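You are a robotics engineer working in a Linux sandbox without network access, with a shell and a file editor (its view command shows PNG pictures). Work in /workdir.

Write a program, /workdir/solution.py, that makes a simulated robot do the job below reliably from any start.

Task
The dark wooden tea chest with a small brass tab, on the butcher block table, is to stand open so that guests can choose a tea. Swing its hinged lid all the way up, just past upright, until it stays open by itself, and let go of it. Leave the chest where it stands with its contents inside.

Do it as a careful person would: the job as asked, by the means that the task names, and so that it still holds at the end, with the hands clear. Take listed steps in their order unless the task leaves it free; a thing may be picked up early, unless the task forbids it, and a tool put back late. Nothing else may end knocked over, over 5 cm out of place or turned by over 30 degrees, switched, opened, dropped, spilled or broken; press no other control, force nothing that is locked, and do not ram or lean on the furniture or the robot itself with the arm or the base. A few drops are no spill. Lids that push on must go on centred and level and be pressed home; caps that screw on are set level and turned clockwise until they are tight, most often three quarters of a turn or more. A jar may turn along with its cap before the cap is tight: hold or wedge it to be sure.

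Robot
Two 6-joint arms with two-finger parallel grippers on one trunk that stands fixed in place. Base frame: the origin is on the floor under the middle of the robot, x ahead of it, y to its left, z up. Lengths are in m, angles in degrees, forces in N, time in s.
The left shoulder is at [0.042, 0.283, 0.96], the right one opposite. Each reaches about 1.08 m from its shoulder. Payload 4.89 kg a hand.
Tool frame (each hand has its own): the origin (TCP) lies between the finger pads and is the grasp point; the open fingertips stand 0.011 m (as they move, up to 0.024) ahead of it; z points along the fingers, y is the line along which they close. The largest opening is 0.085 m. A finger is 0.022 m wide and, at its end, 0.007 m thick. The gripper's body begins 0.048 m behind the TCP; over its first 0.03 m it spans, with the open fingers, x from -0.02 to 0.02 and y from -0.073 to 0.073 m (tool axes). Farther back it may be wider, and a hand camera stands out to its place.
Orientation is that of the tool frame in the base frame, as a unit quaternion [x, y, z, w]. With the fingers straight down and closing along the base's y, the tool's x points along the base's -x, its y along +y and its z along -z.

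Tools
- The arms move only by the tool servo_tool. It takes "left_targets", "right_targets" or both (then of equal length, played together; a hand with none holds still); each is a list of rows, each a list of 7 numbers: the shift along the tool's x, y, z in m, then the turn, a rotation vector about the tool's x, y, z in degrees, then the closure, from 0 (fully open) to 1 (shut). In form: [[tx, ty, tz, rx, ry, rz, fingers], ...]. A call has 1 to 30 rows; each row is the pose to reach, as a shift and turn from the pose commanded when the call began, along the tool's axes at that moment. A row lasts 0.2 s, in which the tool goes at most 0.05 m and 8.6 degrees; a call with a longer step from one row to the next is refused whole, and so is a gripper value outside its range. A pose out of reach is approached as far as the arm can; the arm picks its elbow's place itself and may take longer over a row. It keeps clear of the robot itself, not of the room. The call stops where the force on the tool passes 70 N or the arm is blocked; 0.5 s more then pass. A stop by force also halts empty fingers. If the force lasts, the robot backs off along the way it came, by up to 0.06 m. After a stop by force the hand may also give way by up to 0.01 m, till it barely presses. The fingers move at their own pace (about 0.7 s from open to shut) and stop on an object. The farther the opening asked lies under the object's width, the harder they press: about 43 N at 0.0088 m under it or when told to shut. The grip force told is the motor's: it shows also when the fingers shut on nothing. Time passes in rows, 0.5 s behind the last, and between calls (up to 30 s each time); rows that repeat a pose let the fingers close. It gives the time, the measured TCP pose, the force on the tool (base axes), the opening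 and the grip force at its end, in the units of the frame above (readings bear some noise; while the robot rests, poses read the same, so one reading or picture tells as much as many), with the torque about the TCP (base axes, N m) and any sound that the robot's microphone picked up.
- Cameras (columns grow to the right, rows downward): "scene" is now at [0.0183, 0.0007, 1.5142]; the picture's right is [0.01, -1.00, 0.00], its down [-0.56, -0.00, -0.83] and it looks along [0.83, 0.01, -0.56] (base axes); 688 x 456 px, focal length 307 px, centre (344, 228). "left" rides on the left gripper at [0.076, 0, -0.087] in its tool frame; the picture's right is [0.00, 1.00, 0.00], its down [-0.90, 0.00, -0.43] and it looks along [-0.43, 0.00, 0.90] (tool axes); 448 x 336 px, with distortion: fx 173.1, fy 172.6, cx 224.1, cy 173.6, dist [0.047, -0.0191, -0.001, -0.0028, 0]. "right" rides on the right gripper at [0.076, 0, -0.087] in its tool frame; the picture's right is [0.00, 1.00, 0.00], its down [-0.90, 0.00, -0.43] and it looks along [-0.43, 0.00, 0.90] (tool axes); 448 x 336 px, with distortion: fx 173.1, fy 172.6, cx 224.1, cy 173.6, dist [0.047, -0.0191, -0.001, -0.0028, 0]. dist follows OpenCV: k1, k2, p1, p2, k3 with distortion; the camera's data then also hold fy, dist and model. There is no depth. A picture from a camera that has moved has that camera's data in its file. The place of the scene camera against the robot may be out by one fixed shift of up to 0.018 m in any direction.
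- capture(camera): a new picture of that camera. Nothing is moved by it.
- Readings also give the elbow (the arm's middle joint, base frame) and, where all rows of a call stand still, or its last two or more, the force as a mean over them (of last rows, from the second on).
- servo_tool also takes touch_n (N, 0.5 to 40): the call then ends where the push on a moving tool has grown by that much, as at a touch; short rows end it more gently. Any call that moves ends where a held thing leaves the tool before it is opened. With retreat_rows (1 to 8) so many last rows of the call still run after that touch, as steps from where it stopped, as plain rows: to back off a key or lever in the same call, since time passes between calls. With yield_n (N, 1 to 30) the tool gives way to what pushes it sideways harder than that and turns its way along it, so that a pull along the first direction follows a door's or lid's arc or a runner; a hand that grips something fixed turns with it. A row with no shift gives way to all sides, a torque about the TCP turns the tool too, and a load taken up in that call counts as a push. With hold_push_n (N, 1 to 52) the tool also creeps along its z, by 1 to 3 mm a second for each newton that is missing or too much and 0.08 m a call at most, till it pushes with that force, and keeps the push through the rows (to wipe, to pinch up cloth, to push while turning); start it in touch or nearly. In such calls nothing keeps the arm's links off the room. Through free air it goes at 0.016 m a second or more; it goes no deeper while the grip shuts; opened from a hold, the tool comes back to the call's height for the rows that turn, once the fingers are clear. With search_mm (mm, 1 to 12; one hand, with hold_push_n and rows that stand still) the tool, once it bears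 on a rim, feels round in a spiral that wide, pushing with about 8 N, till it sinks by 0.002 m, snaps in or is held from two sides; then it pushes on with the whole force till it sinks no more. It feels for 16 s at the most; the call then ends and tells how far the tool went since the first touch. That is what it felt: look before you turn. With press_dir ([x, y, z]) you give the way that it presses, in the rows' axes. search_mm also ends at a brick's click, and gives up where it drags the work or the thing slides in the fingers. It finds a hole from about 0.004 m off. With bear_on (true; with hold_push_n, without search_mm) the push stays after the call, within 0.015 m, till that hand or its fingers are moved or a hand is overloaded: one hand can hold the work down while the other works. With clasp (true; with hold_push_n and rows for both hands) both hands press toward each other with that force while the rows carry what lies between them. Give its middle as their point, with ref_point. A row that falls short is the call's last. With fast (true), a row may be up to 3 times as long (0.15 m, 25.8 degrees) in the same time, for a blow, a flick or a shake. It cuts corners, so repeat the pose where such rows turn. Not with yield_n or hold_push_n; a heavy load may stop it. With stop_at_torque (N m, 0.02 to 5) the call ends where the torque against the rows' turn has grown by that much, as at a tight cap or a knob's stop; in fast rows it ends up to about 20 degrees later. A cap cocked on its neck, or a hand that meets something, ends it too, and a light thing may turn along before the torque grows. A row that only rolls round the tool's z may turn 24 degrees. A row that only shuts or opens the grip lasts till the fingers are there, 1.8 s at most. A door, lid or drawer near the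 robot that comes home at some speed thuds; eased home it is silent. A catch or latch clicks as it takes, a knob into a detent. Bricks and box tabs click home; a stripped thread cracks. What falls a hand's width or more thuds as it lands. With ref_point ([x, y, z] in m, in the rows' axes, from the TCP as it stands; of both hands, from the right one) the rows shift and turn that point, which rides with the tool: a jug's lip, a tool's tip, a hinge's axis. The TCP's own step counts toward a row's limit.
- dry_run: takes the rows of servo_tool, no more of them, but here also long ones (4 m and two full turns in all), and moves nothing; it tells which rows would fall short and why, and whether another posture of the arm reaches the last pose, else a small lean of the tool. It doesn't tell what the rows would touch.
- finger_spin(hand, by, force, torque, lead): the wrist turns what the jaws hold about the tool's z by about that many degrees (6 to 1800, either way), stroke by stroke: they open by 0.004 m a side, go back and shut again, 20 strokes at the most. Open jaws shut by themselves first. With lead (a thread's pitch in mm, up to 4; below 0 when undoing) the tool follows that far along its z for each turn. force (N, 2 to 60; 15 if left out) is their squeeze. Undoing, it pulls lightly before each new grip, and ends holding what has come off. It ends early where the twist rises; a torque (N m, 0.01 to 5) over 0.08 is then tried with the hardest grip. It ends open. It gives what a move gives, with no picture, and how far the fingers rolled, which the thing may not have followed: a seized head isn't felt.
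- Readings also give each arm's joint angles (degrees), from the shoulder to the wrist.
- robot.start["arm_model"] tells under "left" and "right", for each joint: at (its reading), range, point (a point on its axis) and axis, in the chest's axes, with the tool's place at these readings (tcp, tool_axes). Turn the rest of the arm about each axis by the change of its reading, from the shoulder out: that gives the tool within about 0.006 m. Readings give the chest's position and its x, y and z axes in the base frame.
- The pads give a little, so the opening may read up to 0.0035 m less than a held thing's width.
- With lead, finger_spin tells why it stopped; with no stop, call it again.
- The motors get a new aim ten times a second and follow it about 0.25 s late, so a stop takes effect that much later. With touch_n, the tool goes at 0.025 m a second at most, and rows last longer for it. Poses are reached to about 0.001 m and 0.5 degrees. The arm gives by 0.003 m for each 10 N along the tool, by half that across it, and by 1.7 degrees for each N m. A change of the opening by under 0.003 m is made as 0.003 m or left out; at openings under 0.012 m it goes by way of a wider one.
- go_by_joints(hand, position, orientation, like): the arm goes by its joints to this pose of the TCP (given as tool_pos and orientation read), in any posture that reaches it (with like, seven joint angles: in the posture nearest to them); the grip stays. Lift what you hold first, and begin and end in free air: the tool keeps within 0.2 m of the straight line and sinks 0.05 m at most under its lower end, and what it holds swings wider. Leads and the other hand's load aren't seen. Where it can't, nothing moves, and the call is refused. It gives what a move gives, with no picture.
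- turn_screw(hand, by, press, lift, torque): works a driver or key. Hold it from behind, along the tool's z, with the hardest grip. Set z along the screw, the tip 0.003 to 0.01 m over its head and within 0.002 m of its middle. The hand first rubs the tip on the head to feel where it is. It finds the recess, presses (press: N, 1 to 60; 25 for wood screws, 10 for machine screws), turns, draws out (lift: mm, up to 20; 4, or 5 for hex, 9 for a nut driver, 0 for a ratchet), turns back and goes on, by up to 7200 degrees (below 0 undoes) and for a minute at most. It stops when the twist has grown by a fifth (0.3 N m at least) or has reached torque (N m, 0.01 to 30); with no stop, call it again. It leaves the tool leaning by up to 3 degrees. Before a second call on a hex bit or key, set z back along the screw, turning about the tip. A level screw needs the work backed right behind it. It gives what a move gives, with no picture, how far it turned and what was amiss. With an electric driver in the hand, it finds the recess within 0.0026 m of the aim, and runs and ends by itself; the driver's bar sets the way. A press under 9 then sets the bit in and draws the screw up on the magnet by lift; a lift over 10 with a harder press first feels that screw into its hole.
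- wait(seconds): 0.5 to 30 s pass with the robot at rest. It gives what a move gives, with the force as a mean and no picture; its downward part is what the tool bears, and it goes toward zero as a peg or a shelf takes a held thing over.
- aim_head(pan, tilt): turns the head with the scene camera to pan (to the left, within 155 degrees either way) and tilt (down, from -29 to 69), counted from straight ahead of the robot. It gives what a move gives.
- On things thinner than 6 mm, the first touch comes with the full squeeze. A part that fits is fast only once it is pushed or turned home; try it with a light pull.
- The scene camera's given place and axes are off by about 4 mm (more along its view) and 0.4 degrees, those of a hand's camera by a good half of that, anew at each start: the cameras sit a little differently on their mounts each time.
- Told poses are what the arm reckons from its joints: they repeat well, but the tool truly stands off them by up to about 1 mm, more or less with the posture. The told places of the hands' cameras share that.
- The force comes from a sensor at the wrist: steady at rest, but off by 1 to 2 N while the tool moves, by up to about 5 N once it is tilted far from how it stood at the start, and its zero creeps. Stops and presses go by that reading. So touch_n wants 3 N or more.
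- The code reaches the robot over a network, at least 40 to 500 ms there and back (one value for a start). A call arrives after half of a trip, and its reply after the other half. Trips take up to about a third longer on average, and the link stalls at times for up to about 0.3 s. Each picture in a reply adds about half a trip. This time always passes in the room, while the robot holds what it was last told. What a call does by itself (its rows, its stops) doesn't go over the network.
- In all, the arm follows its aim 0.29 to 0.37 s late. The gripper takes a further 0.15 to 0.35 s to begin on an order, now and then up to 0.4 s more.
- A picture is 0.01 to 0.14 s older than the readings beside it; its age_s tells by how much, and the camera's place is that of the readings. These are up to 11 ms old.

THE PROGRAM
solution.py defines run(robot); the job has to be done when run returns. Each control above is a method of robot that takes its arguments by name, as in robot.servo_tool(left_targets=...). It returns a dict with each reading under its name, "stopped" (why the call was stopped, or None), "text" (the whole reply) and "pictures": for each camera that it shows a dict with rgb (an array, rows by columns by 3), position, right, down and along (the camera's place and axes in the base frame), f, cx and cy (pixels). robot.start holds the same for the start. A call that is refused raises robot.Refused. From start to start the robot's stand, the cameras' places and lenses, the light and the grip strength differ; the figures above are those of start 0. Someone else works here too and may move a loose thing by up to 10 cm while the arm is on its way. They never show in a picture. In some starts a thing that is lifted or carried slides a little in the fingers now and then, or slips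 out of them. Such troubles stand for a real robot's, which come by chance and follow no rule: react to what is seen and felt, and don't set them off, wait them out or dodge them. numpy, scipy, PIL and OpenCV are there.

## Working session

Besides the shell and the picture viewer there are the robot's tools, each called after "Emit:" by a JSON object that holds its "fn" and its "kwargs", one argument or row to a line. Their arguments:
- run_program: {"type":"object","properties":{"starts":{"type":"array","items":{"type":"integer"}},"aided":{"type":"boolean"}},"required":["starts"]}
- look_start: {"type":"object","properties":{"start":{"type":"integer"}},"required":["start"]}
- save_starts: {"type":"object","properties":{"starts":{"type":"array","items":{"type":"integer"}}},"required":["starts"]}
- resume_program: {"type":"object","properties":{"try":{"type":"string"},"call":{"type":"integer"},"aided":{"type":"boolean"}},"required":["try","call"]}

Start 0 reads:
clock: 0.0
left_tool_pos: [0.5127, 0.2261, 1.1975]
left_orientation: [0.0, 1.0, 0.0, 0.0]
left_ft_force: [0.0, 0.0, 0.0]
left_ft_torque: [0.0, 0.0, 0.0]
left_opening: 0.0851
left_grasp_force: 0.0
left_joint angles: [7.4, -1.9, 0.0, 83.8, 82.0, 90.0, 7.4]
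left_elbow: [0.045, 0.4149, 1.3849]
right_tool_pos: [0.4375, -0.1834, 1.2515]
right_orientation: [0.0, 1.0, 0.0, 0.001]
right_ft_force: [0.0, 0.0, 0.0]
right_ft_torque: [0.0, 0.0, 0.0]
right_opening: 0.0851
right_grasp_force: 0.0
right_joint angles: [14.6, -6.9, 0.0, 80.4, 73.5, 90.0, 14.6]
right_elbow: [0.0089, -0.4259, 1.3821]
chest position: [0.0001, -0.0001, 0.9601]
chest axes: [[1.0, 0.0002, 0.0], [-0.0002, 1.0, 0.0], [0.0, 0.0, 1.0]]
head pan, tilt: [0.4, 34.2]
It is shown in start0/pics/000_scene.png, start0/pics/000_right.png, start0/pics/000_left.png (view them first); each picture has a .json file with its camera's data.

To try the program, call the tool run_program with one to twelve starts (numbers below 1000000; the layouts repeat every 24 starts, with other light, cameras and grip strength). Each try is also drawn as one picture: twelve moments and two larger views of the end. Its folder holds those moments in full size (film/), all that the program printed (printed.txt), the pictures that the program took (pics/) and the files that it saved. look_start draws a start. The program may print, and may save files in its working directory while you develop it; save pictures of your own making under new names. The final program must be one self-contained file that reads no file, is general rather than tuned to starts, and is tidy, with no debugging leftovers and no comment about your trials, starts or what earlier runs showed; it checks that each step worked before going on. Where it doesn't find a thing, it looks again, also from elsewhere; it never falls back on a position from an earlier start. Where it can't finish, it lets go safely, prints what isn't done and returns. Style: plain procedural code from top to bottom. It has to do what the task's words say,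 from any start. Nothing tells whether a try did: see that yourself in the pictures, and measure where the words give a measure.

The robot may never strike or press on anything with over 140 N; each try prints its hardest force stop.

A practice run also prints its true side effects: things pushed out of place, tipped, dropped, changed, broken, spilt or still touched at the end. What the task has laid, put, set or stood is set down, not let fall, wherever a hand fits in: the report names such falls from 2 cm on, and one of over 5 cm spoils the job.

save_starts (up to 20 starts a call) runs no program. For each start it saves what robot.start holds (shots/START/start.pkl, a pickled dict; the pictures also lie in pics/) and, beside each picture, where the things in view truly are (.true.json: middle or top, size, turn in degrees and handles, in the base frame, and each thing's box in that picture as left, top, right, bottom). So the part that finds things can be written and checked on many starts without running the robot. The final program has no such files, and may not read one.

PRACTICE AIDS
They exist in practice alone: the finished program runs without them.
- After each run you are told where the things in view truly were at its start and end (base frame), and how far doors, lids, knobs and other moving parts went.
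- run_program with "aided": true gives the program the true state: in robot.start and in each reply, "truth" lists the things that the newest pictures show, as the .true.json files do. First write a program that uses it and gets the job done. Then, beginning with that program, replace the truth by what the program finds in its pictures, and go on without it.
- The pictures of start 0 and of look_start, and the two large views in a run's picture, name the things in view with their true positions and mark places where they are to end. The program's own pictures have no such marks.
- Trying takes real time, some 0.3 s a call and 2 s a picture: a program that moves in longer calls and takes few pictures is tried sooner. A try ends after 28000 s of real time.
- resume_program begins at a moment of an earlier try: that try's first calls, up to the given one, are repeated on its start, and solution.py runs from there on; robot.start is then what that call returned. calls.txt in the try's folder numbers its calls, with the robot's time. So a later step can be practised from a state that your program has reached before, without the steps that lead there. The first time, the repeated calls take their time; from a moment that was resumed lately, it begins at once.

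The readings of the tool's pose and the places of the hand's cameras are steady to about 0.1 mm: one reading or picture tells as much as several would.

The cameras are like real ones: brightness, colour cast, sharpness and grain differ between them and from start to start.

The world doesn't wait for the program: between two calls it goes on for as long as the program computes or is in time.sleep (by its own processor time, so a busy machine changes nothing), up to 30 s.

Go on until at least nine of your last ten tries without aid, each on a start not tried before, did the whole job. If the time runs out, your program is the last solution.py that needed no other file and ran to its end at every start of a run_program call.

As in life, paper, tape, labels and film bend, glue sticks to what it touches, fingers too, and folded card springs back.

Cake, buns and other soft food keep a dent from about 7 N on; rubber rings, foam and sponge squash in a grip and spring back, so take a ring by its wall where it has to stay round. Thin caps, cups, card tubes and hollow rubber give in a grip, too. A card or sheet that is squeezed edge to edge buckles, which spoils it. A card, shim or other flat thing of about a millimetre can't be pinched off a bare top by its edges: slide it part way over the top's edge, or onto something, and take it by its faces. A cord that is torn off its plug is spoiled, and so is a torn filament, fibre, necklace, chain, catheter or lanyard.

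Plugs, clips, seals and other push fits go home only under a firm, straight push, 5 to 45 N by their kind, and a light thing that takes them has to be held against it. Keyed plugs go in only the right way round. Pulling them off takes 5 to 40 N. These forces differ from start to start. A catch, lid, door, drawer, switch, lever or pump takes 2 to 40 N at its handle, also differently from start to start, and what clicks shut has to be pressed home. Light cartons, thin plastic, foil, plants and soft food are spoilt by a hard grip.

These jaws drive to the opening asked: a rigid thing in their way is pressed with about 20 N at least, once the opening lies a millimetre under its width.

```bash
cd /workdir; ls -laR . | head -50; cat start0/pics/*.json
```

```text
.:
total 16
drwxr-xr-x  4 agent agent 4096 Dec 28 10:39 .
drwxr-xr-x 22 root  root  4096 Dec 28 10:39 ..
drwxr-xr-x  2 agent agent 4096 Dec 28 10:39 pics
drwxr-xr-x  3 agent agent 4096 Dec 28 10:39 start0

./pics:
total 8
drwxr-xr-x 2 agent agent 4096 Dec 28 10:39 .
drwxr-xr-x 4 agent agent 4096 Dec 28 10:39 ..

./start0:
total 12
drwxr-xr-x 3 agent agent 4096 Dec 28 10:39 .
drwxr-xr-x 4 agent agent 4096 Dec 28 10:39 ..
drwxr-xr-x 2 agent agent 4096 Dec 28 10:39 pics

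./start0/pics:
total 1048
drwxr-xr-x 2 agent agent   4096 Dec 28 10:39 .
drwxr-xr-x 3 agent agent   4096 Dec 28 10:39 ..
-rw-r--r-- 1 agent agent    275 Jan  1  1970 000_left.json
-rw-r--r-- 1 agent agent 231166 Jan  1  1970 000_left.png
-rw-r--r-- 1 agent agent    274 Jan  1  1970 000_right.json
-rw-r--r-- 1 agent agent 288141 Jan  1  1970 000_right.png
-rw-r--r-- 1 agent agent    195 Jan  1  1970 000_scene.json
-rw-r--r-- 1 agent agent 524867 Jan  1  1970 000_scene.png
{"position": [0.4383, 0.2279, 1.2847], "right": [0.0005, 1.0, -0.0003], "down": [0.9025, -0.0003, 0.4307], "along": [0.4307, -0.0005, -0.9025], "f": 173.1, "cx": 224.1, "cy": 173.6, "fy": 172.6, "dist": [0.047, -0.0191, -0.001, -0.0028, 0], "model": "radial", "age_s": 0.052}{"position": [0.363, -0.1829, 1.3386], "right": [0.0011, 1.0, 0.0003], "down": [0.9021, -0.0011, 0.4317], "along": [0.4317, -0.0002, -0.9021], "f": 173.1, "cx": 224.1, "cy": 173.6, "fy": 172.6, "dist": [0.047, -0.0191, -0.001, -0.0028, 0], "model": "radial", "age_s": 0.027}{"position": [0.0183, 0.0007, 1.5142], "right": [0.0069, -1.0, 0.0], "down": [-0.5628, -0.0039, -0.8266], "along": [0.8266, 0.0057, -0.5628], "f": 307.3, "cx": 344.0, "cy": 228.0, "age_s": 0.045}
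```

View /workdir/start0/pics/000_scene.png

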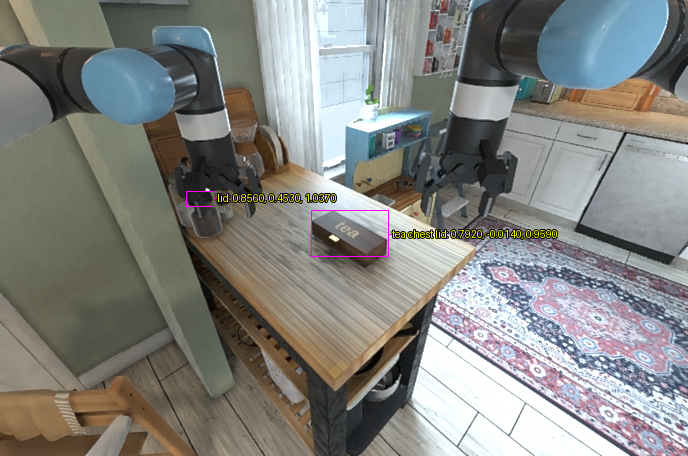

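View /workdir/start0/pics/000_right.png

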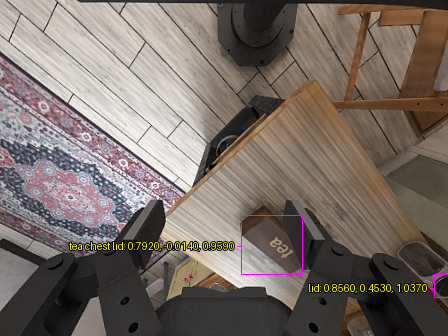

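View /workdir/start0/pics/000_left.png

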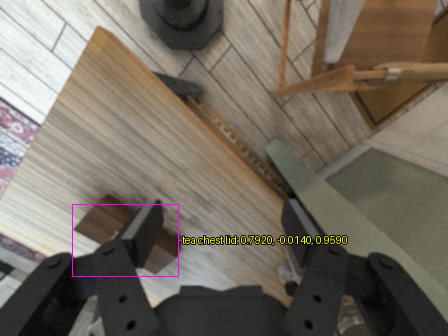

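Emit:
{"fn": "save_starts", "kwargs": {
  "starts": [0,1,2,3,4,5,6,7,8,9,10,11,12,13,14,15,16,17,18,19]
}}

```text
shots/0: start.pkl, pics/000_scene.true.json, pics/000_right.true.json, pics/000_left.true.json
shots/1: start.pkl, pics/000_scene.true.json, pics/000_right.true.json, pics/000_left.true.json
shots/2: start.pkl, pics/000_scene.true.json, pics/000_right.true.json, pics/000_left.true.json
shots/3: start.pkl, pics/000_scene.true.json, pics/000_right.true.json, pics/000_left.true.json
shots/4: start.pkl, pics/000_scene.true.json, pics/000_right.true.json, pics/000_left.true.json
shots/5: start.pkl, pics/000_scene.true.json, pics/000_right.true.json, pics/000_left.true.json
shots/6: start.pkl, pics/000_scene.true.json, pics/000_right.true.json, pics/000_left.true.json
shots/7: start.pkl, pics/000_scene.true.json, pics/000_right.true.json, pics/000_left.true.json
shots/8: start.pkl, pics/000_scene.true.json, pics/000_right.true.json, pics/000_left.true.json
shots/9: start.pkl, pics/000_scene.true.json, pics/000_right.true.json, pics/000_left.true.json
shots/10: start.pkl, pics/000_scene.true.json, pics/000_right.true.json, pics/000_left.true.json
shots/11: start.pkl, pics/000_scene.true.json, pics/000_right.true.json, pics/000_left.true.json
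shots/12: start.pkl, pics/000_scene.true.json, pics/000_right.true.json, pics/000_left.true.json
shots/13: start.pkl, pics/000_scene.true.json, pics/000_right.true.json, pics/000_left.true.json
shots/14: start.pkl, pics/000_scene.true.json, pics/000_right.true.json, pics/000_left.true.json
shots/15: start.pkl, pics/000_scene.true.json, pics/000_right.true.json, pics/000_left.true.json
shots/16: start.pkl, pics/000_scene.true.json, pics/000_right.true.json, pics/000_left.true.json
shots/17: start.pkl, pics/000_scene.true.json, pics/000_right.true.json, pics/000_left.true.json
shots/18: start.pkl, pics/000_scene.true.json, pics/000_right.true.json, pics/000_left.true.json
shots/19: start.pkl, pics/000_scene.true.json, pics/000_right.true.json, pics/000_left.true.json
```

Emit:
{"fn": "save_starts", "kwargs": {
  "starts": [20,21,22,23]
}}

```text
shots/20: start.pkl, pics/000_scene.true.json, pics/000_right.true.json, pics/000_left.true.json
shots/21: start.pkl, pics/000_scene.true.json, pics/000_right.true.json, pics/000_left.true.json
shots/22: start.pkl, pics/000_scene.true.json, pics/000_right.true.json, pics/000_left.true.json
shots/23: start.pkl, pics/000_scene.true.json, pics/000_right.true.json, pics/000_left.true.json
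```

```bash
cd /workdir; ls shots/0 shots/0/pics; cat shots/0/pics/*.true.json; python3 -c "
import pickle
d=pickle.load(open('shots/0/start.pkl','rb'))
for k,v in d.items():
    if k=='pictures':
        for c,p in v.items(): print(c,{a:(b if a!='rgb' else b.shape) for a,b in p.items()})
    else: print(k,repr(v))
"; nproc; free -g; python3 --version; pip list 2>/dev/null
```

```text
shots/0:
pics
start.pkl

shots/0/pics:
000_left.json
000_left.png
000_left.true.json
000_right.json
000_right.png
000_right.true.json
000_scene.json
000_scene.png
000_scene.true.json
{"time_s": 0.0, "things": [{"name": "tea chest lid", "centre": [0.792, -0.014, 0.959], "handles": [[0.75, 0.028, 0.958]], "moves": "turns", "axis": [0.71, 0.71, 0.0], "pivot": [0.828, -0.05, 0.954], "now": -0.0, "shut_open": [0.0, 100.0], "box": [72, 204, 178, 276]}, {"name": "lid", "centre": [0.856, 0.453, 1.037], "size": [0.073, 0.073, 0.016], "yaw": -135.0, "tilt": 0, "foot_top_z": [1.029, 1.045]}]}{"time_s": 0.0, "things": [{"name": "tea chest lid", "centre": [0.792, -0.014, 0.959], "handles": [[0.75, 0.028, 0.958]], "moves": "turns", "axis": [0.71, 0.71, 0.0], "pivot": [0.828, -0.05, 0.954], "now": -0.0, "shut_open": [0.0, 100.0], "box": [241, 215, 302, 274]}, {"name": "lid", "centre": [0.856, 0.453, 1.037], "size": [0.073, 0.073, 0.016], "yaw": -135.0, "tilt": 0, "foot_top_z": [1.029, 1.045], "box": [434, 274, 463, 297]}]}{"time_s": 0.0, "things": [{"name": "tea chest lid", "centre": [0.792, -0.014, 0.959], "handles": [[0.75, 0.028, 0.958]], "moves": "turns", "axis": [0.71, 0.71, 0.0], "pivot": [0.828, -0.05, 0.954], "now": -0.0, "shut_open": [0.0, 100.0], "box": [311, 210, 388, 256]}, {"name": "lid", "centre": [0.856, 0.453, 1.037], "size": [0.073, 0.073, 0.016], "yaw": -135.0, "tilt": 0, "foot_top_z":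 [1.029, 1.045], "box": [186, 191, 213, 206]}]}stopped None
text 'clock: 0.0\nleft_tool_pos: [0.5127, 0.2261, 1.1975]\nleft_orientation: [0.0, 1.0, 0.0, 0.0]\nleft_ft_force: [0.0, 0.0, 0.0]\nleft_ft_torque: [0.0, 0.0, 0.0]\nleft_opening: 0.0851\nleft_grasp_force: 0.0\nleft_joint angles: [7.4, -1.9, 0.0, 83.8, 82.0, 90.0, 7.4]\nleft_elbow: [0.045, 0.4149, 1.3849]\nright_tool_pos: [0.4375, -0.1834, 1.2515]\nright_orientation: [0.0, 1.0, 0.0, 0.001]\nright_ft_force: [0.0, 0.0, 0.0]\nright_ft_torque: [0.0, 0.0, 0.0]\nright_opening: 0.0851\nright_grasp_force: 0.0\nright_joint angles: [14.6, -6.9, 0.0, 80.4, 73.5, 90.0, 14.6]\nright_elbow: [0.0089, -0.4259, 1.3821]\nchest position: [0.0001, -0.0001, 0.9601]\nchest axes: [[1.0, 0.0002, 0.0], [-0.0002, 1.0, 0.0], [0.0, 0.0, 1.0]]\nhead pan, tilt: [0.4, 34.2]'
clock 0.0
left_tool_pos [0.5127, 0.2261, 1.1975]
left_orientation [0.0, 1.0, 0.0, 0.0]
left_ft_force [0.0, 0.0, 0.0]
left_ft_torque [0.0, 0.0, 0.0]
left_opening 0.0851
left_grasp_force 0.0
left_joint angles [7.4, -1.9, 0.0, 83.8, 82.0, 90.0, 7.4]
left_elbow [0.045, 0.4149, 1.3849]
right_tool_pos [0.4375, -0.1834, 1.2515]
right_orientation [0.0, 1.0, 0.0, 0.001]
right_ft_force [0.0, 0.0, 0.0]
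right_ft_torque [0.0, 0.0, 0.0]
right_opening 0.0851
right_grasp_force 0.0
right_joint angles [14.6, -6.9, 0.0, 80.4, 73.5, 90.0, 14.6]
right_elbow [0.0089, -0.4259, 1.3821]
chest position [0.0001, -0.0001, 0.9601]
chest axes [[1.0, 0.0002, 0.0], [-0.0002, 1.0, 0.0], [0.0, 0.0, 1.0]]
head pan, tilt [0.4, 34.2]
scene {'position': array([1.8300e-02, 7.0000e-04, 1.5142e+00]), 'right': array([ 0.0069, -1.    ,  0.    ]), 'down': array([-0.5628, -0.0039, -0.8266]), 'along': array([ 0.8266,  0.0057, -0.5628]), 'f': 307.3, 'cx': 344.0, 'cy': 228.0, 'age_s': 0.045, 'rgb': (456, 688, 3)}
right {'position': array([ 0.363 , -0.1829,  1.3386]), 'right': array([1.1e-03, 1.0e+00, 3.0e-04]), 'down': array([ 0.9021, -0.0011,  0.4317]), 'along': array([ 4.317e-01, -2.000e-04, -9.021e-01]), 'f': 173.1, 'cx': 224.1, 'cy': 173.6, 'fy': 172.6, 'dist': array([ 0.047 , -0.0191, -0.001 , -0.0028,  0.    ]), 'model': 'radial', 'age_s': 0.027, 'rgb': (336, 448, 3)}
left {'position': array([0.4383, 0.2279, 1.2847]), 'right': array([ 5.e-04,  1.e+00, -3.e-04]), 'down': array([ 9.025e-01, -3.000e-04,  4.307e-01]), 'along': array([ 4.307e-01, -5.000e-04, -9.025e-01]), 'f': 173.1, 'cx': 224.1, 'cy': 173.6, 'fy': 172.6, 'dist': array([ 0.047 , -0.0191, -0.001 , -0.0028,  0.    ]), 'model': 'radial', 'age_s': 0.052, 'rgb': (336, 448, 3)}
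arm_model {'left': {'at': [7.42, -1.89, 0.0, 83.85, 81.97, 90.0, 7.41], 'range': [[-170.0, 170.0], [-95.0, 112.0], [0.0, 0.0], [2.0, 164.0], [-66.0, 273.0], [-170.0, 170.0], [-175.0, 175.0]], 'point': [[0.06, 0.42, 0.0], [0.0422, 0.2832, 0.0], [0.0422, 0.2832, 0.0], [0.0452, 0.4149, 0.4248], [0.4301, 0.3647, 0.4796], [0.4137, 0.2388, 0.4796], [0.5129, 0.2259, 0.3796]], 'axis': [[0.0, 0.0, -1.0], [0.1291, 0.9916, 0.0], [0.0, 0.0, 0.0], [0.1291, 0.9916, 0.0], [-0.1291, -0.9916, 0.0], [0.9916, -0.1291, 0.0003], [-0.0002, 0.0001, 1.0]], 'slides': [False, False, False, False, False, False, False], 'tcp': [0.5129, 0.2259, 0.2376], 'tool_axes': [[-1.0, 0.0001, -0.0002], [0.0001, 1.0, -0.0001], [0.0002, -0.0001, -1.0]]}, 'right': {'at': [14.56, -6.94, 0.0, 80.4, 73.53, 89.98, 14.58], 'range': [[-170.0, 170.0], [-95.0, 112.0], [0.0, 0.0], [2.0, 164.0], [-66.0, 273.0], [-170.0, 170.0], [-175.0, 175.0]], 'point': [[0.06, -0.42, 0.0], [0.0253, -0.2864, 0.0], [0.0253, -0.2864, 0.0], [0.0085, -0.4261, 0.4219], [0.3723, -0.3317, 0.5335], [0.3403, -0.2088, 0.5335], [0.4372, -0.1836, 0.4336]], 'axis': [[0.0, 0.0, 1.0], [-0.2513, 0.9679, 0.0], [0.0, 0.0, 0.0], [-0.2513, 0.9679, 0.0], [0.2513, -0.9679, 0.0], [-0.9679, -0.2513, -0.0013], [0.0012, 0.0006, -1.0]], 'slides': [False, False, False, False, False, False, False], 'tcp': [0.4374, -0.1835, 0.2916], 'tool_axes': [[-1.0, 0.0004, -0.0012], [0.0004, 1.0, 0.0006], [0.0012, 0.0006, -1.0]]}}
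2
               total        used        free      shared  buff/cache   available
Mem:               3           0           3           0           0           3
Swap:              0           0           0
Python 3.13.15
```

```bash
cd /workdir; for i in $(seq 0 23); do echo "== $i"; python3 -c "
import json
d=json.load(open('shots/$i/pics/000_scene.true.json'))
print(d)
"; done
```

```text
== 0
{'time_s': 0.0, 'things': [{'name': 'tea chest lid', 'centre': [0.792, -0.014, 0.959], 'handles': [[0.75, 0.028, 0.958]], 'moves': 'turns', 'axis': [0.71, 0.71, 0.0], 'pivot': [0.828, -0.05, 0.954], 'now': -0.0, 'shut_open': [0.0, 100.0], 'box': [311, 210, 388, 256]}, {'name': 'lid', 'centre': [0.856, 0.453, 1.037], 'size': [0.073, 0.073, 0.016], 'yaw': -135.0, 'tilt': 0, 'foot_top_z': [1.029, 1.045], 'box': [186, 191, 213, 206]}]}
== 1
{'time_s': 0.0, 'things': [{'name': 'tea chest lid', 'centre': [0.792, 0.057, 0.959], 'handles': [[0.75, 0.098, 0.958]], 'moves': 'turns', 'axis': [0.71, 0.71, 0.0], 'pivot': [0.828, 0.021, 0.954], 'now': -0.0, 'shut_open': [0.0, 100.0], 'box': [260, 245, 331, 287]}]}
== 2
{'time_s': 0.0, 'things': [{'name': 'tea chest lid', 'centre': [0.756, 0.022, 0.959], 'handles': [[0.715, 0.063, 0.958]], 'moves': 'turns', 'axis': [0.71, 0.71, 0.0], 'pivot': [0.793, -0.015, 0.954], 'now': -0.0, 'shut_open': [0.0, 100.0], 'box': [249, 232, 329, 276]}]}
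== 3
{'time_s': 0.0, 'things': [{'name': 'tea chest lid', 'centre': [0.792, -0.014, 0.959], 'handles': [[0.75, 0.028, 0.958]], 'moves': 'turns', 'axis': [0.71, 0.71, 0.0], 'pivot': [0.828, -0.05, 0.954], 'now': -0.0, 'shut_open': [0.0, 100.0], 'box': [393, 240, 461, 286]}]}
== 4
{'time_s': 0.0, 'things': [{'name': 'tea chest lid', 'centre': [0.792, 0.057, 0.959], 'handles': [[0.75, 0.098, 0.958]], 'moves': 'turns', 'axis': [0.71, 0.71, 0.0], 'pivot': [0.828, 0.021, 0.954], 'now': -0.0, 'shut_open': [0.0, 100.0], 'box': [254, 144, 324, 183]}]}
== 5
{'time_s': 0.0, 'things': [{'name': 'tea chest lid', 'centre': [0.756, 0.022, 0.959], 'handles': [[0.715, 0.063, 0.958]], 'moves': 'turns', 'axis': [0.71, 0.71, 0.0], 'pivot': [0.793, -0.015, 0.954], 'now': -0.0, 'shut_open': [0.0, 100.0], 'box': [342, 160, 414, 207]}, {'name': 'tea chest', 'centre': [0.757, 0.021, 0.931], 'size': [0.24, 0.1, 0.045], 'yaw': -135.0, 'tilt': 0, 'foot_top_z': [0.909, 0.954], 'box': [342, 171, 413, 219]}]}
== 6
{'time_s': 0.0, 'things': [{'name': 'tea chest lid', 'centre': [0.792, -0.014, 0.959], 'handles': [[0.75, 0.028, 0.958]], 'moves': 'turns', 'axis': [0.71, 0.71, 0.0], 'pivot': [0.828, -0.05, 0.954], 'now': -0.0, 'shut_open': [0.0, 100.0], 'box': [306, 245, 389, 297]}, {'name': 'tea chest', 'centre': [0.792, -0.014, 0.931], 'size': [0.24, 0.1, 0.045], 'yaw': -135.0, 'tilt': 0, 'foot_top_z': [0.909, 0.954], 'box': [306, 260, 389, 310]}]}
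== 7
{'time_s': 0.0, 'things': [{'name': 'tea chest lid', 'centre': [0.792, 0.057, 0.959], 'handles': [[0.75, 0.098, 0.958]], 'moves': 'turns', 'axis': [0.71, 0.71, 0.0], 'pivot': [0.828, 0.021, 0.954], 'now': -0.0, 'shut_open': [0.0, 100.0], 'box': [333, 154, 407, 201]}]}
== 8
{'time_s': 0.0, 'things': [{'name': 'tea chest lid', 'centre': [0.756, 0.022, 0.959], 'handles': [[0.715, 0.063, 0.958]], 'moves': 'turns', 'axis': [0.71, 0.71, 0.0], 'pivot': [0.793, -0.015, 0.954], 'now': -0.0, 'shut_open': [0.0, 100.0], 'box': [292, 184, 362, 226]}, {'name': 'tea chest', 'centre': [0.757, 0.021, 0.931], 'size': [0.24, 0.1, 0.045], 'yaw': -135.0, 'tilt': 0, 'foot_top_z': [0.909, 0.954], 'box': [292, 197, 362, 237]}, {'name': 'lid', 'centre': [0.82, 0.488, 1.037], 'size': [0.073, 0.073, 0.016], 'yaw': -135.0, 'tilt': 0, 'foot_top_z': [1.029, 1.045], 'box': [171, 170, 197, 185]}]}
== 9
{'time_s': 0.0, 'things': [{'name': 'tea chest lid', 'centre': [0.792, -0.014, 0.959], 'handles': [[0.75, 0.028, 0.958]], 'moves': 'turns', 'axis': [0.71, 0.71, 0.0], 'pivot': [0.828, -0.05, 0.954], 'now': -0.0, 'shut_open': [0.0, 100.0], 'box': [232, 226, 304, 262]}, {'name': 'tea chest', 'centre': [0.792, -0.014, 0.931], 'size': [0.24, 0.1, 0.045], 'yaw': -135.0, 'tilt': 0, 'foot_top_z': [0.909, 0.954], 'box': [232, 242, 305, 272]}, {'name': 'lid', 'centre': [0.856, 0.453, 1.037], 'size': [0.073, 0.073, 0.016], 'yaw': -135.0, 'tilt': 0, 'foot_top_z': [1.029, 1.045], 'box': [88, 229, 120, 247]}]}
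== 10
{'time_s': 0.0, 'things': [{'name': 'tea chest lid', 'centre': [0.792, 0.057, 0.959], 'handles': [[0.75, 0.098, 0.958]], 'moves': 'turns', 'axis': [0.71, 0.71, 0.0], 'pivot': [0.828, 0.021, 0.954], 'now': -0.0, 'shut_open': [0.0, 100.0], 'box': [249, 258, 332, 308]}]}
== 11
{'time_s': 0.0, 'things': [{'name': 'tea chest lid', 'centre': [0.756, 0.022, 0.959], 'handles': [[0.715, 0.063, 0.958]], 'moves': 'turns', 'axis': [0.71, 0.71, 0.0], 'pivot': [0.793, -0.015, 0.954], 'now': -0.0, 'shut_open': [0.0, 100.0], 'box': [243, 231, 335, 284]}]}
== 12
{'time_s': 0.0, 'things': [{'name': 'tea chest lid', 'centre': [0.792, -0.014, 0.959], 'handles': [[0.75, 0.028, 0.958]], 'moves': 'turns', 'axis': [0.71, 0.71, 0.0], 'pivot': [0.828, -0.05, 0.954], 'now': -0.0, 'shut_open': [0.0, 100.0], 'box': [222, 187, 300, 222]}]}
== 13
{'time_s': 0.0, 'things': [{'name': 'tea chest lid', 'centre': [0.792, 0.057, 0.959], 'handles': [[0.75, 0.098, 0.958]], 'moves': 'turns', 'axis': [0.71, 0.71, 0.0], 'pivot': [0.828, 0.021, 0.954], 'now': -0.0, 'shut_open': [0.0, 100.0], 'box': [363, 252, 450, 311]}]}
== 14
{'time_s': 0.0, 'things': [{'name': 'tea chest lid', 'centre': [0.756, 0.022, 0.959], 'handles': [[0.715, 0.063, 0.958]], 'moves': 'turns', 'axis': [0.71, 0.71, 0.0], 'pivot': [0.793, -0.015, 0.954], 'now': -0.0, 'shut_open': [0.0, 100.0], 'box': [306, 169, 377, 213]}, {'name': 'tea chest', 'centre': [0.757, 0.021, 0.931], 'size': [0.24, 0.1, 0.045], 'yaw': -135.0, 'tilt': 0, 'foot_top_z': [0.909, 0.954], 'box': [306, 181, 377, 224]}]}
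== 15
{'time_s': 0.0, 'things': [{'name': 'tea chest lid', 'centre': [0.792, -0.014, 0.959], 'handles': [[0.75, 0.028, 0.958]], 'moves': 'turns', 'axis': [0.71, 0.71, 0.0], 'pivot': [0.828, -0.05, 0.954], 'now': -0.0, 'shut_open': [0.0, 100.0], 'box': [254, 244, 337, 290]}]}
== 16
{'time_s': 0.0, 'things': [{'name': 'tea chest lid', 'centre': [0.792, 0.057, 0.959], 'handles': [[0.75, 0.098, 0.958]], 'moves': 'turns', 'axis': [0.71, 0.71, 0.0], 'pivot': [0.828, 0.021, 0.954], 'now': -0.0, 'shut_open': [0.0, 100.0], 'box': [349, 169, 430, 223]}]}
== 17
{'time_s': 0.0, 'things': [{'name': 'tea chest lid', 'centre': [0.756, 0.022, 0.959], 'handles': [[0.715, 0.063, 0.958]], 'moves': 'turns', 'axis': [0.71, 0.71, 0.0], 'pivot': [0.793, -0.015, 0.954], 'now': -0.0, 'shut_open': [0.0, 100.0], 'box': [384, 185, 458, 236]}]}
== 18
{'time_s': 0.0, 'things': [{'name': 'tea chest lid', 'centre': [0.827, 0.022, 0.959], 'handles': [[0.786, 0.063, 0.958]], 'moves': 'turns', 'axis': [0.71, 0.71, 0.0], 'pivot': [0.863, -0.015, 0.954], 'now': -0.0, 'shut_open': [0.0, 100.0], 'box': [214, 250, 290, 287]}]}
== 19
{'time_s': 0.0, 'things': [{'name': 'tea chest lid', 'centre': [0.756, 0.022, 0.959], 'handles': [[0.715, 0.063, 0.958]], 'moves': 'turns', 'axis': [0.71, 0.71, 0.0], 'pivot': [0.793, -0.015, 0.954], 'now': -0.0, 'shut_open': [0.0, 100.0], 'box': [380, 136, 453, 188]}]}
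== 20
{'time_s': 0.0, 'things': [{'name': 'tea chest lid', 'centre': [0.756, 0.022, 0.959], 'handles': [[0.715, 0.063, 0.958]], 'moves': 'turns', 'axis': [0.71, 0.71, 0.0], 'pivot': [0.793, -0.015, 0.954], 'now': -0.0, 'shut_open': [0.0, 100.0], 'box': [370, 230, 452, 288]}]}
== 21
{'time_s': 0.0, 'things': [{'name': 'tea chest lid', 'centre': [0.756, 0.022, 0.959], 'handles': [[0.715, 0.063, 0.958]], 'moves': 'turns', 'axis': [0.71, 0.71, 0.0], 'pivot': [0.793, -0.015, 0.954], 'now': -0.0, 'shut_open': [0.0, 100.0], 'box': [212, 258, 301, 306]}]}
== 22
{'time_s': 0.0, 'things': [{'name': 'tea chest lid', 'centre': [0.756, 0.022, 0.959], 'handles': [[0.715, 0.063, 0.958]], 'moves': 'turns', 'axis': [0.71, 0.71, 0.0], 'pivot': [0.793, -0.015, 0.954], 'now': -0.0, 'shut_open': [0.0, 100.0], 'box': [315, 258, 382, 302]}, {'name': 'lid', 'centre': [0.82, 0.488, 1.037], 'size': [0.073, 0.073, 0.016], 'yaw': -135.0, 'tilt': 0, 'foot_top_z': [1.029, 1.045], 'box': [208, 244, 230, 255]}]}
== 23
{'time_s': 0.0, 'things': [{'name': 'tea chest lid', 'centre': [0.756, 0.022, 0.959], 'handles': [[0.715, 0.063, 0.958]], 'moves': 'turns', 'axis': [0.71, 0.71, 0.0], 'pivot': [0.793, -0.015, 0.954], 'now': -0.0, 'shut_open': [0.0, 100.0], 'box': [297, 263, 389, 323]}]}
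```

```bash
cd /workdir; mkdir -p dev; cat > dev/mont.py <<'E'
import sys, numpy as np
from PIL import Image, ImageDraw
def mont(files,cols,out,scale=1.0,labels=None):
    ims=[Image.open(f).convert('RGB') if isinstance(f,str) else Image.fromarray(f) for f in files]
    w,h=int(ims[0].width*scale),int(ims[0].height*scale)
    rows=(len(ims)+cols-1)//cols
    M=Image.new('RGB',(w*cols,h*rows))
    for i,im in enumerate(ims):
        im=im.resize((w,h),Image.LANCZOS)
        ImageDraw.Draw(im).text((3,3),str(labels[i] if labels else i),fill=(255,255,0))
        M.paste(im,((i%cols)*w,(i//cols)*h))
    M.save(out)
E
python3 -c "
import sys; sys.path.insert(0,'dev')
from mont import *
mont([f'shots/{i}/pics/000_scene.png' for i in range(12)],3,'dev/m1.png',0.9)
mont([f'shots/{i}/pics/000_scene.png' for i in range(12,24)],3,'dev/m2.png',0.9,list(range(12,24)))
import pickle
for i in range(24):
    d=pickle.load(open(f'shots/{i}/start.pkl','rb'))
    print(i,d['left_tool_pos'],d['left_orientation'],d['right_tool_pos'],d['right_orientation'],d['head pan, tilt'],d['chest position'],d['pictures']['scene']['f'],d['pictures']['left']['f'])
"
```

```text
0 [0.5127, 0.2261, 1.1975] [0.0, 1.0, 0.0, 0.0] [0.4375, -0.1834, 1.2515] [0.0, 1.0, 0.0, 0.001] [0.4, 34.2] [0.0001, -0.0001, 0.9601] 307.3 173.1
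1 [0.4221, 0.2161, 1.2801] [-0.001, 1.0, 0.0, 0.0] [0.368, -0.1227, 1.271] [-0.002, 1.0, 0.001, 0.0] [-7.3, 29.0] [0.0002, 0.0001, 0.9599] 281.2 173.1
2 [0.4441, 0.1665, 1.251] [0.0, 1.0, 0.0, 0.0] [0.4312, -0.1974, 1.2597] [0.0, 1.0, 0.002, -0.001] [-10.2, 32.9] [-0.0, -0.0001, 0.9599] 295.4 173.1
3 [0.3623, 0.1384, 1.268] [0.0, 1.0, 0.0, 0.001] [0.5194, -0.289, 1.2043] [0.0, 1.0, 0.0, 0.001] [18.2, 30.4] [0.0001, -0.0, 0.96] 258.6 173.1
4 [0.4333, 0.193, 1.2668] [0.0, 1.0, 0.0, 0.0] [0.4454, -0.1621, 1.2496] [0.001, 1.0, -0.001, 0.0] [-8.7, 48.2] [0.0001, -0.0, 0.96] 260.9 173.1
5 [0.3501, 0.1669, 1.2939] [0.0, 1.0, 0.0, 0.0] [0.4573, -0.125, 1.2165] [0.0, 1.0, 0.0, 0.0] [8.5, 45.0] [-0.0, -0.0001, 0.9599] 276.6 173.1
6 [0.4473, 0.1577, 1.2515] [-0.001, 1.0, 0.0, 0.001] [0.5185, -0.2124, 1.2008] [-0.001, 1.0, 0.0, 0.0] [-0.2, 28.7] [0.0002, -0.0, 0.9601] 324.1 173.1
7 [0.3539, 0.1596, 1.2821] [0.0, 1.0, 0.0, -0.001] [0.3664, -0.1278, 1.2545] [-0.001, 1.0, 0.0, 0.0] [7.7, 43.4] [0.0001, -0.0001, 0.96] 301.0 173.1
8 [0.5074, 0.2394, 1.1969] [-0.001, 1.0, 0.0, 0.001] [0.5154, -0.2199, 1.2137] [0.0, 1.0, 0.0, 0.0] [-2.7, 40.9] [0.0, 0.0001, 0.9598] 272.1 173.1
9 [0.4971, 0.2602, 1.2224] [0.0, 1.0, 0.0, 0.0] [0.5277, -0.188, 1.2008] [-0.002, 1.0, 0.0, 0.0] [-18.2, 33.4] [0.0001, 0.0001, 0.96] 261.1 173.1
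10 [0.4796, 0.2901, 1.2257] [0.0, 1.0, 0.0, 0.0] [0.3726, -0.1097, 1.2495] [0.0, 1.0, 0.0, 0.0] [-6.3, 27.1] [-0.0002, -0.0, 0.9598] 324.4 173.1
11 [0.3516, 0.1651, 1.2873] [0.0, 1.0, -0.001, 0.001] [0.4481, -0.1543, 1.2317] [0.0, 1.0, 0.0, 0.0] [-8.9, 32.5] [-0.0001, 0.0, 0.96] 341.9 173.1
12 [0.3682, 0.1229, 1.2918] [0.0, 1.0, 0.0, 0.0] [0.3545, -0.1586, 1.2778] [0.0, 1.0, 0.001, 0.0] [-20.2, 41.1] [-0.0002, -0.0001, 0.9598] 275.7 173.1
13 [0.4905, 0.271, 1.2183] [0.0, 1.0, 0.0, 0.0] [0.3782, -0.0869, 1.2333] [-0.001, 1.0, 0.002, 0.0] [13.2, 28.3] [-0.0002, -0.0002, 0.96] 346.1 173.1
14 [0.447, 0.1581, 1.2277] [0.0, 1.0, 0.0, 0.0] [0.5131, -0.224, 1.1966] [-0.001, 1.0, 0.001, 0.0] [0.5, 44.1] [-0.0, -0.0, 0.9598] 271.6 173.1
15 [0.4947, 0.263, 1.2395] [0.001, 1.0, 0.0, 0.0] [0.4377, -0.1822, 1.2473] [0.0, 1.0, 0.0, 0.0] [-10.2, 29.8] [0.0001, -0.0002, 0.9599] 316.1 173.1
16 [0.4327, 0.1949, 1.2678] [-0.001, 1.0, 0.001, -0.001] [0.3601, -0.1428, 1.2833] [-0.001, 1.0, 0.0, -0.001] [11.1, 41.3] [-0.0002, -0.0001, 0.96] 325.4 173.1
17 [0.3491, 0.1694, 1.3007] [0.0, 1.0, 0.0, 0.0] [0.4308, -0.198, 1.2372] [-0.001, 1.0, 0.002, 0.0] [17.3, 40.9] [0.0001, -0.0001, 0.96] 281.9 173.1
18 [0.363, 0.1379, 1.2896] [0.0, 1.0, 0.0, 0.0] [0.5236, -0.2, 1.2023] [0.0, 1.0, 0.0, 0.0] [-17.7, 28.4] [-0.0001, 0.0, 0.96] 282.2 173.1
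19 [0.4333, 0.1924, 1.2432] [0.0, 1.0, 0.0, 0.0] [0.3573, -0.1496, 1.2872] [-0.002, 1.0, 0.001, 0.0] [16.7, 49.4] [0.0001, -0.0001, 0.9599] 278.4 173.1
20 [0.3639, 0.1351, 1.2608] [0.0, 1.0, 0.0, 0.001] [0.3697, -0.1169, 1.2929] [0.0, 1.0, 0.0, 0.0] [14.7, 32.7] [0.0, 0.0001, 0.9599] 310.9 173.1
21 [0.4287, 0.2026, 1.2587] [0.0, 1.0, 0.0, 0.0] [0.3539, -0.16, 1.2791] [0.0, 1.0, 0.001, 0.0] [-15.9, 28.7] [-0.0001, 0.0, 0.9601] 316.4 173.1
22 [0.4863, 0.2789, 1.1992] [0.0, 1.0, 0.0, 0.0] [0.3675, -0.1238, 1.2509] [0.0, 1.0, 0.0, 0.0] [1.8, 26.2] [-0.0001, -0.0001, 0.9601] 259.4 173.1
23 [0.3457, 0.1764, 1.3029] [0.0, 1.0, 0.0, 0.0] [0.3743, -0.1036, 1.294] [0.0, 1.0, 0.001, 0.0] [0.8, 27.4] [-0.0002, -0.0, 0.9601] 354.3 173.1
```

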